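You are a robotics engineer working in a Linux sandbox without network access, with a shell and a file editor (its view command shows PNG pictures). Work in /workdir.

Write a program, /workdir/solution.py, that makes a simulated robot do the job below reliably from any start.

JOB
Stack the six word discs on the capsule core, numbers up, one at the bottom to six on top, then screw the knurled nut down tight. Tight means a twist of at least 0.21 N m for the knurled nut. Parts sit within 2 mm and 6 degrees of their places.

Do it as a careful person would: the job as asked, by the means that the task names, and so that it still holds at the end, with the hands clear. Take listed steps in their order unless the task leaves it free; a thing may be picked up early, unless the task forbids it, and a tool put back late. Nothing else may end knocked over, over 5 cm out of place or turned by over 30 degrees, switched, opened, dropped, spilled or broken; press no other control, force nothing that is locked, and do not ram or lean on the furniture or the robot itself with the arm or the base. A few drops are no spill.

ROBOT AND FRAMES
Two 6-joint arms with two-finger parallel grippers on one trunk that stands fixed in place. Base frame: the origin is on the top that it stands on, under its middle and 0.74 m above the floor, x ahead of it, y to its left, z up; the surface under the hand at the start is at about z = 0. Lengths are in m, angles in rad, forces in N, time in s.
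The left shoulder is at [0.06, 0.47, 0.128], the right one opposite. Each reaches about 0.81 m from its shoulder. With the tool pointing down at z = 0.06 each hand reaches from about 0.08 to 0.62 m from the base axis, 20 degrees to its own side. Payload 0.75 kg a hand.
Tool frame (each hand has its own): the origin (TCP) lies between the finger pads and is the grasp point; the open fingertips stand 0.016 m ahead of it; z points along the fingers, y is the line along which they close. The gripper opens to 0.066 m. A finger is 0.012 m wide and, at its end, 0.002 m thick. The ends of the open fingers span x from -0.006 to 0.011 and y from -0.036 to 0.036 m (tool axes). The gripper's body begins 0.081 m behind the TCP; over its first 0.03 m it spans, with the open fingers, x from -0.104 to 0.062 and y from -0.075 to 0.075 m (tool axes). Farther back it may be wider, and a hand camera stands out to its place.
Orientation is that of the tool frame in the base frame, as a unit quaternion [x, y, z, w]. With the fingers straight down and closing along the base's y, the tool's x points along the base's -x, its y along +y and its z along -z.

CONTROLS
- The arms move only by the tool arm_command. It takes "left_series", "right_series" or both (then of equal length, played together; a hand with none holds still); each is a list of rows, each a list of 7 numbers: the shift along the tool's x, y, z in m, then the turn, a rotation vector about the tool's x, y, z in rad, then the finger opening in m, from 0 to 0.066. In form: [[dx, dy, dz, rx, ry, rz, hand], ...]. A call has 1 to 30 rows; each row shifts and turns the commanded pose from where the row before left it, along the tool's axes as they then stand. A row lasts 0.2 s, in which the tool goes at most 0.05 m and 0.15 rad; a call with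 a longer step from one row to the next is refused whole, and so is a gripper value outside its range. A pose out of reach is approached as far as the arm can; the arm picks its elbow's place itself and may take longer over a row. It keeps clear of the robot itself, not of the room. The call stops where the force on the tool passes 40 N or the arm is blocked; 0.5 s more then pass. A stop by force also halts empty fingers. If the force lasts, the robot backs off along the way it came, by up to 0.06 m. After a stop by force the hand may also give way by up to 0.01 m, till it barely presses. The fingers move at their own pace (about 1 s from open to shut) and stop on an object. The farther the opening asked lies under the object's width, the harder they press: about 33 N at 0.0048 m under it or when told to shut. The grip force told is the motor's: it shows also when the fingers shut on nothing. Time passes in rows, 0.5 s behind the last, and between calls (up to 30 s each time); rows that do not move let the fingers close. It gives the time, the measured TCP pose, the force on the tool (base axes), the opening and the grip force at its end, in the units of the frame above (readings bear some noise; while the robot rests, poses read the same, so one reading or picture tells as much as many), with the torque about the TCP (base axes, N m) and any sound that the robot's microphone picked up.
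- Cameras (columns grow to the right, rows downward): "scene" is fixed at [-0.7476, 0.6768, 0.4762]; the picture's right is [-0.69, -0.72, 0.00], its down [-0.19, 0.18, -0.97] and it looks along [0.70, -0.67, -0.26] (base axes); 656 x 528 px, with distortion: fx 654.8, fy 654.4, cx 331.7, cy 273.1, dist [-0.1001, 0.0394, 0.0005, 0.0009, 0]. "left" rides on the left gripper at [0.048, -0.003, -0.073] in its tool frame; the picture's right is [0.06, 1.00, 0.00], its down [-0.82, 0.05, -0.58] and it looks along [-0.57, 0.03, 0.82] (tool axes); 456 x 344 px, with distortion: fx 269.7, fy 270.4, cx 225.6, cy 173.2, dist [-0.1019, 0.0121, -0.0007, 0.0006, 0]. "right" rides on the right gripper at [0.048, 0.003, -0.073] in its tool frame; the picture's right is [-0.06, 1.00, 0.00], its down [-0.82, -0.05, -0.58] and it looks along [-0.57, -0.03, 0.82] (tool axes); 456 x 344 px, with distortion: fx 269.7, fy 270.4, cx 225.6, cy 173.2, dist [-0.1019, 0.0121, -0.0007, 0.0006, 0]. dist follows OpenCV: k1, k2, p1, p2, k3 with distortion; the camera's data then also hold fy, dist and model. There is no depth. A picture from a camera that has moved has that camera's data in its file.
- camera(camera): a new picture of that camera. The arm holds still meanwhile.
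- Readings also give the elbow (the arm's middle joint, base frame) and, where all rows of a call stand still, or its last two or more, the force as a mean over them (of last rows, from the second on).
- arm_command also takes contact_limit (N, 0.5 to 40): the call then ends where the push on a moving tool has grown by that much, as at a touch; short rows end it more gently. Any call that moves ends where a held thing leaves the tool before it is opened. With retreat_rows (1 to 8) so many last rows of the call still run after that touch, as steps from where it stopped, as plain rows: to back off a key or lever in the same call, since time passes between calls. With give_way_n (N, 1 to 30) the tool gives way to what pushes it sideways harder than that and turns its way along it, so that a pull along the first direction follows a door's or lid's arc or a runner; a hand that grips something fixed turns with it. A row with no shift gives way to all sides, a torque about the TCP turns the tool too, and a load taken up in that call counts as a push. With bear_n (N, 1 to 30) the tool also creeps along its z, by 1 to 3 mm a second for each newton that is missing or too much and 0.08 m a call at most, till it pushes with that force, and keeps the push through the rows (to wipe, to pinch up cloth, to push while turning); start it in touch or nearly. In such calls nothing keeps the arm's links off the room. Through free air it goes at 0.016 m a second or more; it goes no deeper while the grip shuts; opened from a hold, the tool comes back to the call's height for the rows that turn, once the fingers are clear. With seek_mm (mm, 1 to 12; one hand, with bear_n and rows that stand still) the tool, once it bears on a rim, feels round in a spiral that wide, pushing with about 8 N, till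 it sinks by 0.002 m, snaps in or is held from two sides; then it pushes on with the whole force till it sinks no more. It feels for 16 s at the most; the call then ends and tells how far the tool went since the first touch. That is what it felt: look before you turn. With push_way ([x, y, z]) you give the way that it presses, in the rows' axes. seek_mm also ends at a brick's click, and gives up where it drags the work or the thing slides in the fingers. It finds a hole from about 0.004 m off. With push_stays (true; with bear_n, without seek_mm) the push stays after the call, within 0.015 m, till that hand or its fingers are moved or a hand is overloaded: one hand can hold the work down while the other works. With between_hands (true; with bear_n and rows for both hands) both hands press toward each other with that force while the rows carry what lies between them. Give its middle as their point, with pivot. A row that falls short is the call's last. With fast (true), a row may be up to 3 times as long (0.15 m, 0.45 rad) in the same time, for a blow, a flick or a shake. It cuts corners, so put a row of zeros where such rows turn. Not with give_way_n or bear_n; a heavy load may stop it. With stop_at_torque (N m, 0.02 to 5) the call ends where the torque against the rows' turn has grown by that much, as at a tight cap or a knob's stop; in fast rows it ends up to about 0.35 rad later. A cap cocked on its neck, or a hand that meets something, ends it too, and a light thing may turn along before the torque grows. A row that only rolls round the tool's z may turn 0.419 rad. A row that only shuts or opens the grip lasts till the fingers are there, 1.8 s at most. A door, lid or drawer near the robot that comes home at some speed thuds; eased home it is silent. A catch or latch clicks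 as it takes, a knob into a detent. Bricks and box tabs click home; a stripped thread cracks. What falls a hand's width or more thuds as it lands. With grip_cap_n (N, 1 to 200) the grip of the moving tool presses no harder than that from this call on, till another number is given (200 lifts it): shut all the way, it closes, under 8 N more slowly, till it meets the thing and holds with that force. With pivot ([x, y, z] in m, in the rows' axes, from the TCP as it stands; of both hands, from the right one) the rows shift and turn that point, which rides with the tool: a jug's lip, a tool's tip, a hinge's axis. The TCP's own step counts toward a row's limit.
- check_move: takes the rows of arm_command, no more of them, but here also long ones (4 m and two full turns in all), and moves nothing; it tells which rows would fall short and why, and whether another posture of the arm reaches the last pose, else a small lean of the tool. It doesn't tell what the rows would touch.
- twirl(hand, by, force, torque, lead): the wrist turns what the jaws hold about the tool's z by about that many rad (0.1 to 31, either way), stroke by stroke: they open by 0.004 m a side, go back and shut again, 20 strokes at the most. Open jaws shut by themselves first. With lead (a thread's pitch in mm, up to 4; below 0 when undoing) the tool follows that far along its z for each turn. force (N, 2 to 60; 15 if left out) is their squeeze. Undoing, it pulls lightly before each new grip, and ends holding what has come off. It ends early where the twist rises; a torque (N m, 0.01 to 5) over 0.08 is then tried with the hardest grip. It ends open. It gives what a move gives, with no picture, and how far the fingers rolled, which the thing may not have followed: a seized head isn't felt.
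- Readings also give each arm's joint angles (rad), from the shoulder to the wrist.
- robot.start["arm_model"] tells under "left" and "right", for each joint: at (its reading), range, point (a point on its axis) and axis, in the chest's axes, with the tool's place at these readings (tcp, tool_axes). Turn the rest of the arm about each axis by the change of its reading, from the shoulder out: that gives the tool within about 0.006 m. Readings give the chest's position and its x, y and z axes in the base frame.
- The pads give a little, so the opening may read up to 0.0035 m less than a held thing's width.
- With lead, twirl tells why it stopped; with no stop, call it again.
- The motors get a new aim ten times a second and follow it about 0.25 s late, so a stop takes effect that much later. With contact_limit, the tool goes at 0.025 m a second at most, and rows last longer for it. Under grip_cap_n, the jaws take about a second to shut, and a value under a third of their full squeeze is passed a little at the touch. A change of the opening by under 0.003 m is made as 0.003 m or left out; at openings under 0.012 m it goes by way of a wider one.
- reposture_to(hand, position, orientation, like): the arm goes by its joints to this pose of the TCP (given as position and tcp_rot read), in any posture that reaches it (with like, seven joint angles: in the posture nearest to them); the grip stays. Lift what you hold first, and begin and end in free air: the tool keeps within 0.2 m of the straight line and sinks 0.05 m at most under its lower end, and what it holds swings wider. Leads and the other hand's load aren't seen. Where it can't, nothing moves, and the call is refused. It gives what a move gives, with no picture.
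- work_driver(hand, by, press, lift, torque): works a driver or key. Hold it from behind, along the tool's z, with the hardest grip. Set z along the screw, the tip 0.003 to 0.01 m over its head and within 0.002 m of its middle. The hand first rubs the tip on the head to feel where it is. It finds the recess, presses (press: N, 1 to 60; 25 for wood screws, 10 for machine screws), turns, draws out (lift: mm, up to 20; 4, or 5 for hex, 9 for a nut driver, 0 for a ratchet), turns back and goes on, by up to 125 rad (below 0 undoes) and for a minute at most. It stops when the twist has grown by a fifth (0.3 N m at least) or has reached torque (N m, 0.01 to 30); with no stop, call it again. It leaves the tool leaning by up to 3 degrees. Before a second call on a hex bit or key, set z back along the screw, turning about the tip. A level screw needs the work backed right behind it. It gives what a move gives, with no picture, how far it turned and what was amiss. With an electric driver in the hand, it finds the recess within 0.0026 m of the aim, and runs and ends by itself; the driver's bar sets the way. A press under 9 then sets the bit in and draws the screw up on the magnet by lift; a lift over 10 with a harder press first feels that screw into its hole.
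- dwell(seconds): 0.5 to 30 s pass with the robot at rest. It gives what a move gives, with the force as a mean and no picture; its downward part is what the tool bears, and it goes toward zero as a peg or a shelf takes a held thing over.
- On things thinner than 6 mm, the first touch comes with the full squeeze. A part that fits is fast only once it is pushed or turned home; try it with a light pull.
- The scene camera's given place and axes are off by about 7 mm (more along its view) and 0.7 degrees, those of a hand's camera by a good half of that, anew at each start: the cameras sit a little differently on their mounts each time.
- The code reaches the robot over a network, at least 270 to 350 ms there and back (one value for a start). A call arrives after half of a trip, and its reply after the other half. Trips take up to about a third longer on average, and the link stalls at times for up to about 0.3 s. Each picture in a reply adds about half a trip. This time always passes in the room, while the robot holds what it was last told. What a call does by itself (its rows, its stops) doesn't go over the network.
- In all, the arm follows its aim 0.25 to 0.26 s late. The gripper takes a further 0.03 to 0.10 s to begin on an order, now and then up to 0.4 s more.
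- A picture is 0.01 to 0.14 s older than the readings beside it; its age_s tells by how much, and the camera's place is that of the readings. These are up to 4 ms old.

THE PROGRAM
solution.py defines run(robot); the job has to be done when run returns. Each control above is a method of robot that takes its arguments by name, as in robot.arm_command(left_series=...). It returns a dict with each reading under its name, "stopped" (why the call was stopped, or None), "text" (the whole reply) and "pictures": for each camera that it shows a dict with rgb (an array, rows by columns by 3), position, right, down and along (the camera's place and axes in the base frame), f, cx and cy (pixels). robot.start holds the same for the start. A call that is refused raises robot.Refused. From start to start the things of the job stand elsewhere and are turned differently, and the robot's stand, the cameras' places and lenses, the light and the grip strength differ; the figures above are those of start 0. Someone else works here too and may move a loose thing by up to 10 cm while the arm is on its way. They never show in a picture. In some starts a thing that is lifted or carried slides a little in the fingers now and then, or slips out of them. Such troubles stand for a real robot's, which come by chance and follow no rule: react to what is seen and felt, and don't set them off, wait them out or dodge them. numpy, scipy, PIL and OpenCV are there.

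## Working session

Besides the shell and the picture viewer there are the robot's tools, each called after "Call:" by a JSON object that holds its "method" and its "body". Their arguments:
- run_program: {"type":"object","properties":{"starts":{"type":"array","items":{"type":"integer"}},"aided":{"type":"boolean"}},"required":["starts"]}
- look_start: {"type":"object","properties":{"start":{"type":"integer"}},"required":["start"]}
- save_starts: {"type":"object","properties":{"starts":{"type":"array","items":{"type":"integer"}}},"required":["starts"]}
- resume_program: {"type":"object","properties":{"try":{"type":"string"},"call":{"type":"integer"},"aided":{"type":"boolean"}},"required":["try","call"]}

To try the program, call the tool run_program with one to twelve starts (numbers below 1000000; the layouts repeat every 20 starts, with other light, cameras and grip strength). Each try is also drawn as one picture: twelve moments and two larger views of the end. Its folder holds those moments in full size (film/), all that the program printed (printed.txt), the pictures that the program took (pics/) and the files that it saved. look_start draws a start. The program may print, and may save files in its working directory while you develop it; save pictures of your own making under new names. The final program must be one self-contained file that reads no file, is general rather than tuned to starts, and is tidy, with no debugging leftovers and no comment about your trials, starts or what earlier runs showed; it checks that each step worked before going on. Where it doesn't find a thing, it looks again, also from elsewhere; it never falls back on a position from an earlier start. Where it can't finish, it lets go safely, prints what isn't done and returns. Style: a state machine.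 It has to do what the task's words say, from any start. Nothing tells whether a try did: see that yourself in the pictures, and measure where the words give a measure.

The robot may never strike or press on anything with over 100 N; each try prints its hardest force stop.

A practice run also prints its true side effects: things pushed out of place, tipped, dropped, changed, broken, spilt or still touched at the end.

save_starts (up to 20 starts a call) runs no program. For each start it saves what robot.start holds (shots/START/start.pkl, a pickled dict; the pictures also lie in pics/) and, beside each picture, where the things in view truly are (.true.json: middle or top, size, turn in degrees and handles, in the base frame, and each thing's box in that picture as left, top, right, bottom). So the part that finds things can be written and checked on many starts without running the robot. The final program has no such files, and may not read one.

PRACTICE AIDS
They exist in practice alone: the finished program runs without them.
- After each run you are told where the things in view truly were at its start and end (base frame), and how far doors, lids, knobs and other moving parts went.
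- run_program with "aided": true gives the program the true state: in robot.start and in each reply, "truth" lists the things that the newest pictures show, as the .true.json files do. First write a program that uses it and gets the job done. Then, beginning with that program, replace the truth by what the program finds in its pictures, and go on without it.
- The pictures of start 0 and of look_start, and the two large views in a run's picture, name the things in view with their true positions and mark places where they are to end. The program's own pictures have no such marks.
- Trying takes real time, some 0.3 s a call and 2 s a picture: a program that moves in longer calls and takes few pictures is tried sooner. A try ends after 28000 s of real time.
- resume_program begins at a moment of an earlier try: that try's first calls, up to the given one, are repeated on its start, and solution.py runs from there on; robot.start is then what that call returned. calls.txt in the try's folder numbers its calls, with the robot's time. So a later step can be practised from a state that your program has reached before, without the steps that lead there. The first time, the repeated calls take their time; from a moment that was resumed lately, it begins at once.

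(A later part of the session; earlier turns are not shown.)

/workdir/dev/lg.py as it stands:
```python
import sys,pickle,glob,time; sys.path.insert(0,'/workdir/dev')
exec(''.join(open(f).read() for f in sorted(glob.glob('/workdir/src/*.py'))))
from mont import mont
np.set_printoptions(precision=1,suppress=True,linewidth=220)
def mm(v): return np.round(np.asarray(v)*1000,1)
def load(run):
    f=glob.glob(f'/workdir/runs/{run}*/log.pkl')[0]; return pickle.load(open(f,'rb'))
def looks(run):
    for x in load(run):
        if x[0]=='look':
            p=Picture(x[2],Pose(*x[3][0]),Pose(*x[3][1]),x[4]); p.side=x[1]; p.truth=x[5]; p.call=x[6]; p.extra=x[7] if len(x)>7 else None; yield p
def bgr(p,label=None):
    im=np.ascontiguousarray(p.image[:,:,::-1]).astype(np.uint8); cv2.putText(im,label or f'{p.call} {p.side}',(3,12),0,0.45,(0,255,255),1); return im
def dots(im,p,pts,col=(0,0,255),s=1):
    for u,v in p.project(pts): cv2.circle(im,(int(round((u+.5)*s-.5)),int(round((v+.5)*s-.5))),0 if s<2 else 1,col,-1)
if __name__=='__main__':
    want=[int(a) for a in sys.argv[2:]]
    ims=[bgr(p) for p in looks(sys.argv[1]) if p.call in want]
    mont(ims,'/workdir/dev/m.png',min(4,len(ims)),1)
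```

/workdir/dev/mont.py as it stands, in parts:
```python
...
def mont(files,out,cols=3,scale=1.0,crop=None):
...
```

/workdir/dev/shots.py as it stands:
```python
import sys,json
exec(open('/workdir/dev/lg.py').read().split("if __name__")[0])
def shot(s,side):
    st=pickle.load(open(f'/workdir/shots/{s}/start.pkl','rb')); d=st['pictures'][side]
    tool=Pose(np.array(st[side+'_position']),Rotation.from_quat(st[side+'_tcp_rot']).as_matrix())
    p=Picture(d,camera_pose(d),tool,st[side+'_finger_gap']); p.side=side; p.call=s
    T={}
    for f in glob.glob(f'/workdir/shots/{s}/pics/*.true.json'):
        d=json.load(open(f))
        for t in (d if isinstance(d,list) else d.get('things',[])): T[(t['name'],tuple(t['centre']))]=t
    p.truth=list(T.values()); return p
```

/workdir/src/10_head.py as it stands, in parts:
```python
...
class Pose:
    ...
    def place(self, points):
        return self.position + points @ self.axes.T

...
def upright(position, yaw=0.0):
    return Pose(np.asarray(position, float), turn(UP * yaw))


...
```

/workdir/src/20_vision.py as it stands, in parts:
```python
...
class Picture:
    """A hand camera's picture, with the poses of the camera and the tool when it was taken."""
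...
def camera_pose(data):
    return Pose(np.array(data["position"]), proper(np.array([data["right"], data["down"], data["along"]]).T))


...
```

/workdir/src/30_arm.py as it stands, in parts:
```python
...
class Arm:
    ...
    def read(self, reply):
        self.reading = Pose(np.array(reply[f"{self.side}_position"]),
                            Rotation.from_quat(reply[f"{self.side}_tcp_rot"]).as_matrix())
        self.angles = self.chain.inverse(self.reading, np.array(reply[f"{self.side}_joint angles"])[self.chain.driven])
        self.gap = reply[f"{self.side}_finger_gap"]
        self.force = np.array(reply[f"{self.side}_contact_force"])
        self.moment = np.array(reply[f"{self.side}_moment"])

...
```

View /workdir/dev/m.png

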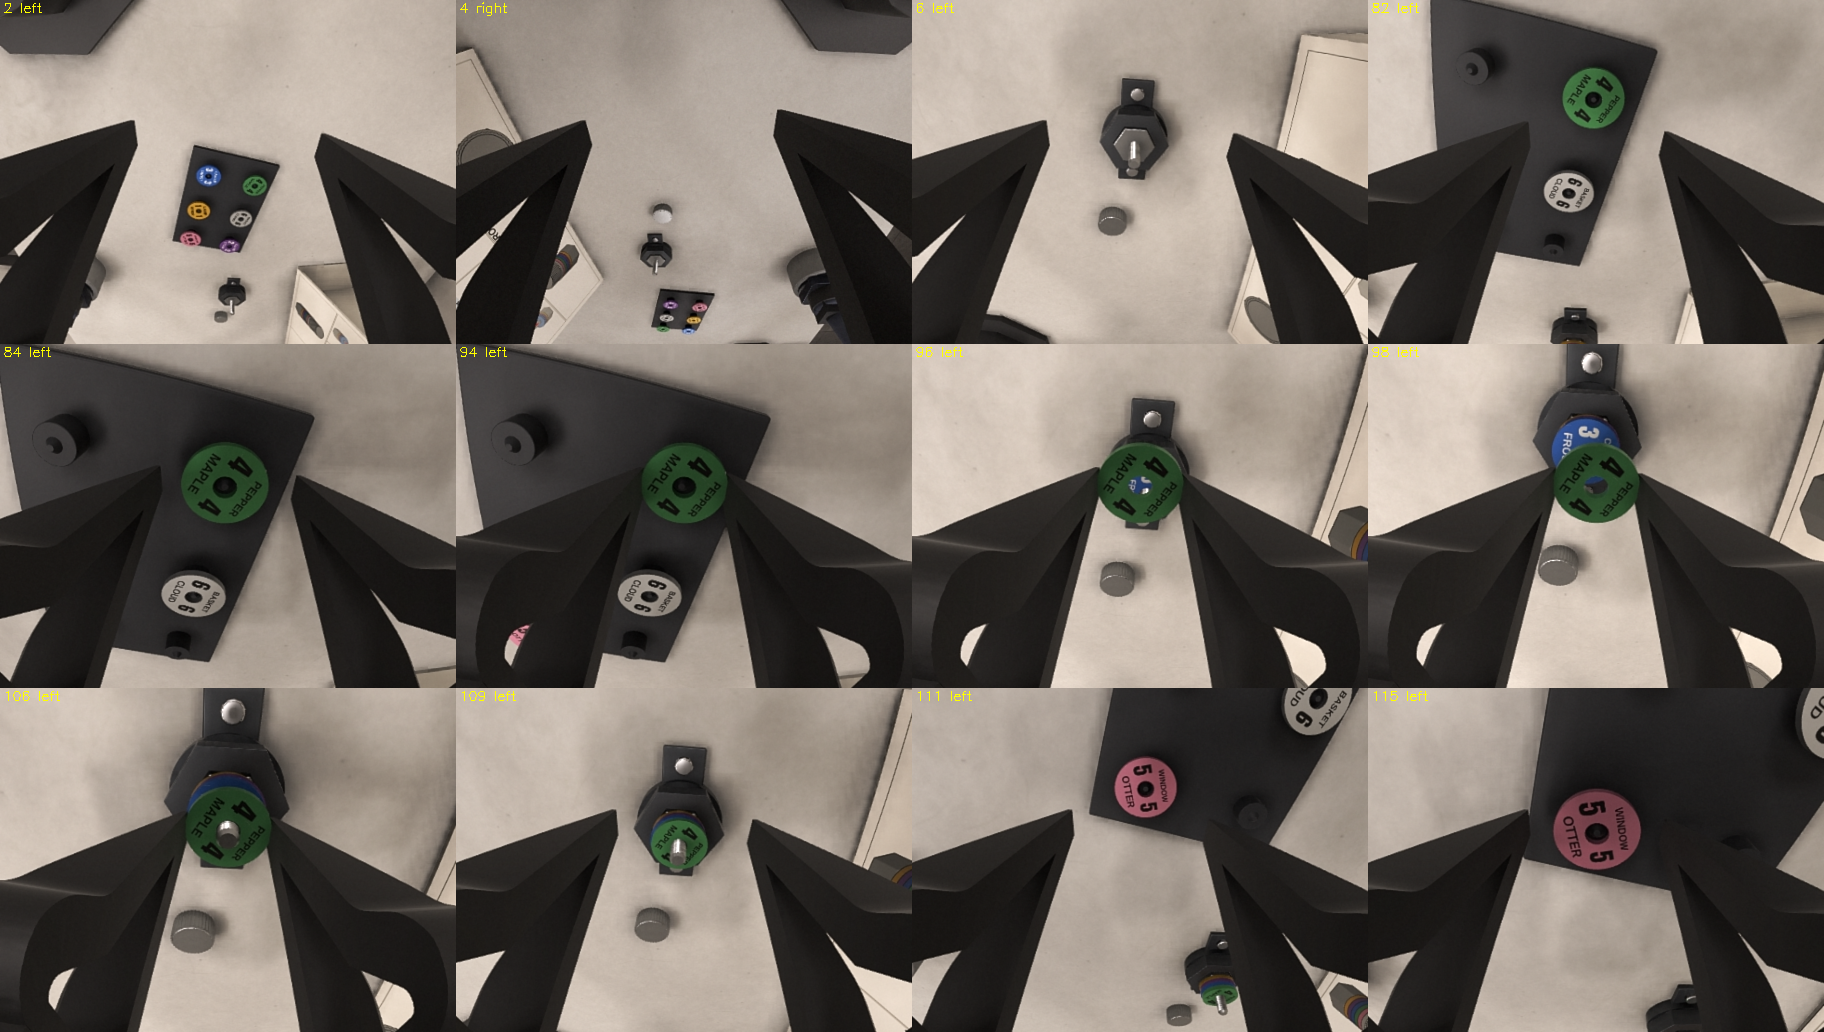

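```bash
cd /workdir && grep -v "^     e" runs/017_start21/printed.txt | cut -c1-220 | (head -50; echo ...; tail -62); ls runs/017_start21; cat dev/c4.py
```

```text
[{'name': 'knurled nut', 'centre': [0.269, -0.144, 0.007], 'size': [0.028, 0.028, 0.014], 'yaw': 97.0, 'tilt': 0, 'foot_top_z': [0.0, 0.014]}]
[[ 44.3   3.  -70.5]
 [ 44.3   3.  -70.5]]
   [4] r -> [285. -80. 110.] err [ 0.5 -0.2 -0.6] [-0.6  0.2 -0.2] F [-3.5 -6.7 -1.4] gap 66.0
   [5] holder s0.84 v1.00 [288.6 -54.9   0.4] axis [-0.  2.]
   [6] r -> [ 269.  -142.5   64. ] err [ 2.2 -4.2 -0.1] [ 0.1 -0.3  0.3] F [0.7 1.4 2.8] gap 47.9
   [7] over s0.82 v1.00 [ 271.3 -145.1   13.4] axis [0. 0.]
   [8] r -> [ 271.3 -143.6   30.4] err [-0.5  2.2 -0.2] [ 0.1 -0.3  0.6] F [1.6 0.7 2.1] gap 47.9
   [9] near s0.81 v1.00 [ 270.6 -145.7   15.2] axis [0. 0.]
   [10] r -> [ 270.6 -144.2   20.2] err [ 0.6  0.3 -0.1] [-0.4 -0.   0.3] F [-1.  -0.5  1.6] gap 47.9
   [11] at s0.87 v1.00 [ 270.7 -145.6   15.2] axis [0. 0.]
   [11] tool s0.87 v1.00 [1.7 0.5 4.9] axis [0.4 0. ]
gap 0.027 27.0
   [13] shut s0.91 v0.67 [1.9 0.1 2.6] axis [0.5 0.2]
   [14] r -> [288.7 -49.2  96. ] err [-3.2  0.9 -0.6] [ 0.1  0.2 -0.2] F [-3.1 -7.1 -1.9] gap 27.0
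   [15] held s0.94 v0.69 [ 1.4 -0.2  4.2] axis [0.5 0.2]
   [15] holder s0.93 v0.54 [287.3 -51.    1.8] axis [-0.2 -0.8]
   [16] r -> [286.8 -50.8  79. ] err [ 1.3 -0.9 -0.5] [ 0.2 -0.1 -0.7] F [0.3 1.8 2.5] gap 27.0
   [17] held s0.95 v0.71 [ 1.5 -0.5  3.9] axis [0.5 0.2]
   [17] holder s0.91 v0.56 [287.1 -51.8   1.6] axis [ 0.  -0.1]
disc [285 -49  38] y-105 t0 | nut [285 -50  54] y96 t0 | core [285 -50  28] y-90 t0
[27] seek     [287.4 -49.5  64.7] q7 -0.473 lead -0.000 F [-2.9  0.7  9.2] M [-19.  21.  -4.] gap 26.7 26.9 None t 283.1 []
[0.0005, 0.0005, -0.0013] [ 0.9  1.  -2.8]
disc [285 -49  38] y-103 t1 | nut [286 -49  54] y100 t1 | core [285 -50  28] y-88 t1
[29] turn     [289.5 -49.9  64.7] q7 0.375 lead 0.025 F [-2.1  2.6 10.7] M [-26.  17.   4.] gap 26.7 16.0 None t 285.7 []
   turned 0.8
[30]   open   [298.  -54.8  61. ] q7 0.385 lead 0.015 F [1.4 2.  2.6] M [-15.  12.   1.] gap 65.6 0.1 None t 287.3 []
[31]   back   [298.7 -54.9  60. ] q7 -2.685 lead -0.000 F [-1.2 -0.9  1.2] M [13.  2. -3.] gap 65.6 0.0 None t 289.9 []
   [32] nut s0.98 v1.00 [287.9 -50.3  63.3] axis [0. 0.]
   [32] in tool s0.98 v1.00 [-6.3 -9.9 -3.3] axis [ 0.2 -0. ]
disc [285 -49  38] y-105 t0 | nut [285 -50  54] y55 t0 | core [285 -50  28] y-90 t0
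   [32] holder s0.88 v0.82 [287.5 -49.9   1.4] axis [ 0.  -0.2]
   [32] in holder s0.98 v1.00 [ 0.4 -0.3 61.9] axis [0. 0.]
[40]   settle [286.7 -49.8  63.2] q7 -2.676 lead 0.016 F [-2.  -3.1 -1.4] M [ 17. -13.   0.] gap 65.6 0.0 None t 299.4 []
[41]   shut   [286.9 -50.3  63.9] q7 -2.673 lead 0.013 F [-2.2 -3.9 -0.5] M [23.  1.  0.] gap 26.5 12.8 None t 302.3 []
[42] turn     [287.8 -49.9  63.6] q7 0.394 lead 0.019 F [-3.3 -6.1  6.7] M [-11.  -1.   5.] gap 26.5 13.1 None t 306.3 []
   turned 3.9
[43]   open   [287.8 -49.9  63.7] q7 0.396 lead 0.017 F [-1.3 -1.2 -0.4] M [ 13. -10.   0.] gap 65.6 0.1 None t 308.6 []
[44]   back   [287.8 -48.7  60.6] q7 -2.692 lead 0.008 F [2.5 3.7 1.6] M [-19.   4.   3.] gap 65.6 0.1 None t 311.1 []
   [45] nut s0.90 v1.00 [287.1 -50.9  63. ] axis [0. 0.]
   [45] in tool s0.90 v1.00 [-1.9  1.4 -2.4] axis [-0.  0.]
disc [284 -50  38] y-105 t0 | nut [285 -50  53] y-121 t0 | core [285 -50  28] y-90 t0
   [45] holder s0.79 v0.78 [287.4 -50.7   1.4] axis [ 0.  -0.3]
   [45] in holder s0.90 v1.00 [-0.3 -0.2 61.6] axis [0. 0.]
[52]   settle [286.4 -50.6  60.1] q7 -2.700 lead 0.014 F [3.1 4.7 1.9] M [-22.  10.   0.] gap 65.6 0.2 None t 319.6 []
[53]   shut   [286.3 -51.6  58.2] q7 -2.701 lead 0.015 F [ 2.3  4.4 -0.1] M [-11.  19.   0.] gap 27.0 12.8 None t 322.3 []
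[54] turn     [286.1 -51.6  58. ] q7 0.392 lead 0.023 F [3.8 7.4 1.5] M [-15.  15.   3.] gap 26.7 15.3 None t 326.6 []
   turned 7.0
[55]   open   [286.1 -51.8  58. ] q7 0.398 lead 0.017 F [ 3.6  5.2 -0.1] M [-3. 12. -1.] gap 65.6 0.1 None t 328.3 []
[56]   back   [286.5 -52.7  58.4] q7 -2.687 lead 0.004 F [ 1.2  1.  -2.1] M [15.  5. -3.] gap 65.6 0.0 None t 331.0 []
...
   [110] nut s0.92 v1.00 [287.7 -50.9  58.1] axis [0. 0.]
   [110] in tool s0.92 v1.00 [ 1.3 -0.   3. ] axis [-0.3  0.2]
disc [285 -50  38] y-106 t0 | nut [285 -50  48] y89 t0 | core [285 -50  28] y-92 t0
   [110] holder s0.76 v0.79 [287.4 -50.7   1.6] axis [-0.1 -0.5]
   [110] in holder s0.92 v1.00 [ 0.3 -0.2 56.5] axis [0. 0.]
[110]   settle [286.6 -51.7  61.1] q7 -2.690 lead 0.006 F [ 0.4 -0.5  0.1] M [-5.  5.  1.] gap 65.8 0.0 None t 445.1 []
[111]   shut   [286.6 -51.5  61.2] q7 -2.696 lead 0.012 F [-0.3 -3.6  0.9] M [ 19. -11.   3.] gap 27.0 12.6 None t 448.7 []
[112] turn     [286.6 -51.1  60.8] q7 0.390 lead 0.022 F [ 1.1  1.4 -0.2] M [ 2. -5.  6.] gap 27.0 13.1 None t 453.4 []
   turned 34.8
[113]   open   [286.5 -51.2  60.7] q7 0.399 lead 0.013 F [1.3 2.5 0. ] M [  6. -10.   6.] gap 66.0 0.1 None t 455.2 []
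[114]   back   [286.4 -52.5  61. ] q7 -2.691 lead 0.004 F [-0.4 -0.5 -0.2] M [3. 6. 0.] gap 66.0 0.0 None t 457.8 []
   [115] nut s0.90 v1.00 [286.8 -51.5  55.3] axis [0. 0.]
   [115] in tool s0.90 v1.00 [ 0.9 -0.6  5.7] axis [-0.4  0.3]
disc [285 -50  38] y-106 t0 | nut [285 -50  47] y-88 t0 | core [285 -50  28] y-92 t0
   [115] holder s0.80 v0.80 [287.4 -50.9   1.6] axis [-0.2 -0.5]
   [115] in holder s0.90 v1.00 [-0.7 -0.7 53.7] axis [0. 0.]
[115]   settle [286.4 -52.5  61. ] q7 -2.691 lead 0.004 F [-0.4 -0.5 -0.2] M [3. 6. 0.] gap 66.0 0.0 None t 457.8 []
[116]   shut   [286.3 -52.1  61.1] q7 -2.694 lead 0.007 F [1.5 3.3 3. ] M [-22.  15.  -2.] gap 27.2 13.4 None t 461.6 []
   [117] arm_command: stopped in row 7 (right hand): the torque grew by the amount asked; the commanded pose is now the measured one {'time': 464.8, 'stopped in row 7 (right hand)': 'the torque grew by the amount asked; 
[117] turn     [286.6 -51.2  60.8] q7 -1.018 lead 0.000 F [-1.2 -1.2 -0.5] M [ 8. -4. -6.] gap 27.4 13.2 stopped in row 7 (right hand): the torque grew by the amount asked; the commanded pose is now the measured one t 46
   turned 36.5
[118]   open   [286.6 -51.2  60.8] q7 -1.022 lead 0.004 F [-1.1 -3.4 -1.4] M [17. -8.  1.] gap 66.0 0.1 None t 466.3 []
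[119]   back   [286.8 -50.8  60.8] q7 -2.692 lead -0.004 F [1.1 1.8 1.5] M [-12.  14.  -6.] gap 66.0 0.0 None t 468.1 []
   [120] nut s0.90 v1.00 [287.7 -51.   57. ] axis [0. 0.]
   [120] in tool s0.90 v1.00 [0.6 0.7 3.8] axis [-0.  0.]
disc [285 -50  38] y-103 t0 | nut [285 -50  47] y176 t0 | core [285 -50  28] y-88 t0
   [120] holder s0.73 v0.78 [287.4 -50.7   1.5] axis [-0.2 -0.5]
   [120] in holder s0.90 v1.00 [ 0.3 -0.4 55.4] axis [0. 0.]
[120]   settle [286.8 -50.8  60.8] q7 -2.692 lead -0.004 F [1.1 1.8 1.5] M [-12.  14.  -6.] gap 66.0 0.0 None t 468.1 []
[121] hard     [287.1 -51.   60.8] q7 -2.699 lead 0.003 F [-2.  -3.8  1.4] M [ 9. -4.  0.] gap 26.5 26.9 None t 470.6 []
[122] tight    [287.  -51.   60.8] q7 -2.692 lead 0.012 F [0.5 1.5 1.5] M [0. 1. 4.] gap 26.5 26.9 None t 472.1 []
[123] tight    [287.  -51.   60.8] q7 -2.680 lead 0.014 F [-0.1 -1.   0.1] M [ 4. -4.  3.] gap 26.5 27.0 None t 473.6 []
[124] tight    [286.9 -51.   60.8] q7 -2.665 lead 0.014 F [0.8 1.1 0.4] M [ 5. -3.  1.] gap 26.5 26.7 None t 475.1 []
[125] tight    [286.9 -51.   60.8] q7 -2.651 lead 0.016 F [-0.7 -2.4  0. ] M [17. -6.  3.] gap 26.5 27.2 None t 476.6 []
disc [285 -50  38] y-106 t0 | nut [285 -50  47] y173 t0 | core [285 -50  28] y-91 t0
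[127] tight    [287.  -51.1  60.8] q7 -2.639 lead 0.019 F [-0.9 -2.2  0.1] M [ 12. -11.   1.] gap 26.5 27.2 None t 478.7 []
[128] tight    [287.1 -51.1  60.8] q7 -2.626 lead 0.020 F [ 1.9  1.3 -0.7] M [3. 0. 8.] gap 26.5 27.2 None t 480.2 []
[129] tight    [287.1 -51.1  60.8] q7 -2.618 lead 0.027 F [1.5 2.4 0. ] M [ 5.  0. 18.] gap 26.5 27.5 None t 481.7 []
[130] tight    [287.1 -51.2  60.8] q7 -2.604 lead 0.029 F [1.8 2.2 1. ] M [ 5.  2. 19.] gap 26.5 26.6 None t 483.2 []
disc [285 -50  38] y-108 t0 | nut [285 -50  47] y170 t0 | core [285 -50  28] y-92 t0
[132] tight    [287.  -51.1  60.8] q7 -2.590 lead 0.030 F [-0.1 -3.3 -1.5] M [20. -6. 15.] gap 26.5 26.4 None t 485.3 []
[133] tight    [287.1 -51.2  60.8] q7 -2.578 lead 0.032 F [-1.8 -2.3 -3.1] M [ 30. -12.  23.] gap 26.5 27.0 None t 486.8 []
[134] tight    [287.  -51.2  60.8] q7 -2.568 lead 0.037 F [-0.5 -2.3 -2.7] M [29. -8. 20.] gap 26.5 27.0 None t 488.3 []
[135] tight    [287.  -51.2  60.8] q7 -2.548 lead 0.032 F [-1.6 -2.9 -3.2] M [33. -6. 24.] gap 26.5 27.0 None t 489.8 []
disc [285 -50  39] y-108 t0 | nut [285 -50  47] y167 t0 | core [285 -50  28] y-93 t0
[137] tight    [287.  -51.1  60.9] q7 -2.534 lead 0.034 F [-2.1 -3.7 -1.5] M [27. -5. 20.] gap 26.5 27.0 None t 491.8 []
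[138] tight    [287.  -51.1  60.8] q7 -2.522 lead 0.036 F [1.9 3.  2.4] M [-14.  27.  22.] gap 26.5 26.7 None t 493.3 []
[139] tight    [287.  -51.1  60.8] q7 -2.506 lead 0.035 F [-0.7 -4.3  0. ] M [29. -8. 22.] gap 26.5 27.3 None t 494.8 []
[140] tight    [287.  -51.1  60.8] q7 -2.496 lead 0.040 F [-1.1 -3.9  0.7] M [ 32. -10.  24.] gap 26.5 27.0 None t 496.3 []
disc [285 -50  38] y-108 t1 | nut [285 -50  47] y164 t1 | core [285 -50  28] y-93 t1
[142] tight    [287.2 -51.1  60.8] q7 -2.441 lead 0.035 F [2.7 1.9 2.9] M [-15.  24.  25.] gap 26.5 27.1 None t 498.3 []
[143] tight    [287.2 -51.1  60.8] q7 -2.400 lead 0.044 F [-1.3 -4.6 -0.2] M [30. -7. 31.] gap 26.5 27.4 None t 499.8 []
[144] tight    [287.5 -51.   60.7] q7 -2.351 lead 0.045 F [ 1.2 -1.2 -0.2] M [20. -6. 28.] gap 26.5 26.6 None t 501.3 []
[145] tight    [287.6 -51.1  60.7] q7 -2.299 lead 0.044 F [ 0.7  0.  -0.4] M [16.  2. 30.] gap 26.9 27.3 None t 502.7 []
disc [285 -50  38] y-108 t0 | nut [285 -50  47] y158 t0 | core [285 -50  28] y-93 t0
[147] tight    [287.8 -50.9  60.9] q7 -2.250 lead 0.044 F [-1.3 -3.5  0.8] M [21.  5. 29.] gap 26.9 27.2 None t 504.9 []
[148] tight    [288.3 -51.   60.9] q7 -2.202 lead 0.046 F [ 0.6 -0.3  0.3] M [14.  7. 31.] gap 26.9 26.9 None t 506.4 []
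[149] tight    [289.3 -51.2  60.8] q7 -2.133 lead 0.027 F [ 1.9  1.5 -0.3] M [-2.  5. 17.] gap 26.9 27.1 None t 508.0 []
[150] tight    [290.  -51.6  60.9] q7 -2.084 lead 0.028 F [4.5 4.7 2.8] M [-16.  12.  16.] gap 26.5 26.9 None t 509.5 []
disc [285 -50  38] y-108 t1 | nut [285 -50  47] y157 t1 | core [285 -50  28] y-92 t1
[152] open     [287.2 -52.8  57.5] q7 -2.067 lead 0.012 F [2.6 5.2 0.4] M [-22.   3.   5.] gap 65.6 0.1 None t 511.5 []
disc [285 -50  38] y-108 t0 | nut [285 -50  47] y157 t0 | core [285 -50  28] y-92 t0
calls.txt
film
film.png
log.pkl
pics
printed.txt
solution.py
exec(open('/workdir/dev/shots.py').read())
import time
def oldlooks(run):
    L=pickle.load(open(glob.glob(f'/workdir/runs/{run}*/log.pkl')[0],'rb'))
    for i,(t,r) in enumerate(L):
        if 'last' in r:
            for h,d in r['pictures'].items():
                if h=='scene': continue
                l=r['last']; tool=Pose(np.array(l[h+'_position']),Rotation.from_quat(l[h+'_tcp_rot']).as_matrix())
                p=Picture(d,camera_pose(d),tool,l[h+'_finger_gap']); p.side=h; p.call=i; p.truth=r.get('truth'); yield p
pics=[('s',shot(s,h)) for s in range(20) for h in('left','right')]
for run in['005_start0','005_start2','005_start3','005_start5']: pics+=[(run,p) for p in oldlooks(run)]
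pics+=[('009',p) for p in looks('009') if p.gap>.04]+[('017',p) for p in looks('017') if p.gap>.04 and p.call<40]

ims=[]; t0=time.time()
for tag,p in pics:
    T=[t for t in p.truth or [] if t['name'] in('word disc','knurled nut')]; F=find_parts(p,p.fingers)
    def crop(pos,label,col):
        px=p.project(pos); w=int(.024/p.pixel_size(pos)); k=110/(2*w); M=np.array([[k,0,55-k*px[0]],[0,k,55-k*px[1]]]); im=cv2.warpAffine(bgr(p,' '),M,(110,110),flags=cv2.INTER_CUBIC)
        cv2.putText(im,label,(1,10),0,.36,col,1); cv2.putText(im,'%s %d r%d'%(tag[:3],p.call,100*np.linalg.norm(pos-p.camera.position)),(1,106),0,.36,(0,255,255),1); ims.append(im)
    match=lambda f,t: np.linalg.norm(p.project(np.array(t['centre']))-p.project(f.pose.position))<max(30,.02/p.pixel_size(f.pose.position)) and (t['name']=='knurled nut')==(f.part==NUT)
    for f in F:
        if not any(match(f,t) for t in T): crop(f.pose.position,'false %d z%d'%(f.part,f.pose.position[2]*1000),(0,0,255))
    for t in T:
        c=np.array(t['centre'])
        if t['name']=='knurled nut' and not any(match(f,t) for f in F) and p.shows(p.project(c)[None],p.fingers)[0] and c[2]<.02: crop(c,'missed',(0,255,0))
print((time.time()-t0)/len(pics)); mont(ims,'/workdir/dev/m.png',15,1)
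```

```bash
cd /workdir && cat > dev/c7.py <<'E'
exec(open('/workdir/dev/shots.py').read())
ims=[]
for s in (19,2,16,3):
    st=pickle.load(open(f'/workdir/shots/{s}/start.pkl','rb')); d=st['pictures']['scene']
    p=Picture(d,camera_pose(d),upright([5,5,5]),0.066); p.call=s; p.side='scene'
    t=[t for t in json.load(open(f'shots/{s}/pics/000_scene.true.json'))['things'] if t['name']=='capsule leaflet'][0]
    F=upright(np.array(t['centre'])*[1,1,0],np.radians(t['yaw']))
    im=bgr(p)
    for sx in(-.21,.21):
        for a,b in (((sx,-.0965,0),(sx,.0965,.265)),((sx,-.0965,0),(sx,.0965,0)),((sx,.0965,0),(sx,.0965,.265))):
            dots(im,p,F.place(np.linspace(a,b,40)),(0,0,255))
    ims.append(im)
mont(ims,'dev/m.png',2,1)
E
python dev/c7.py
```

```text
(no output)
```

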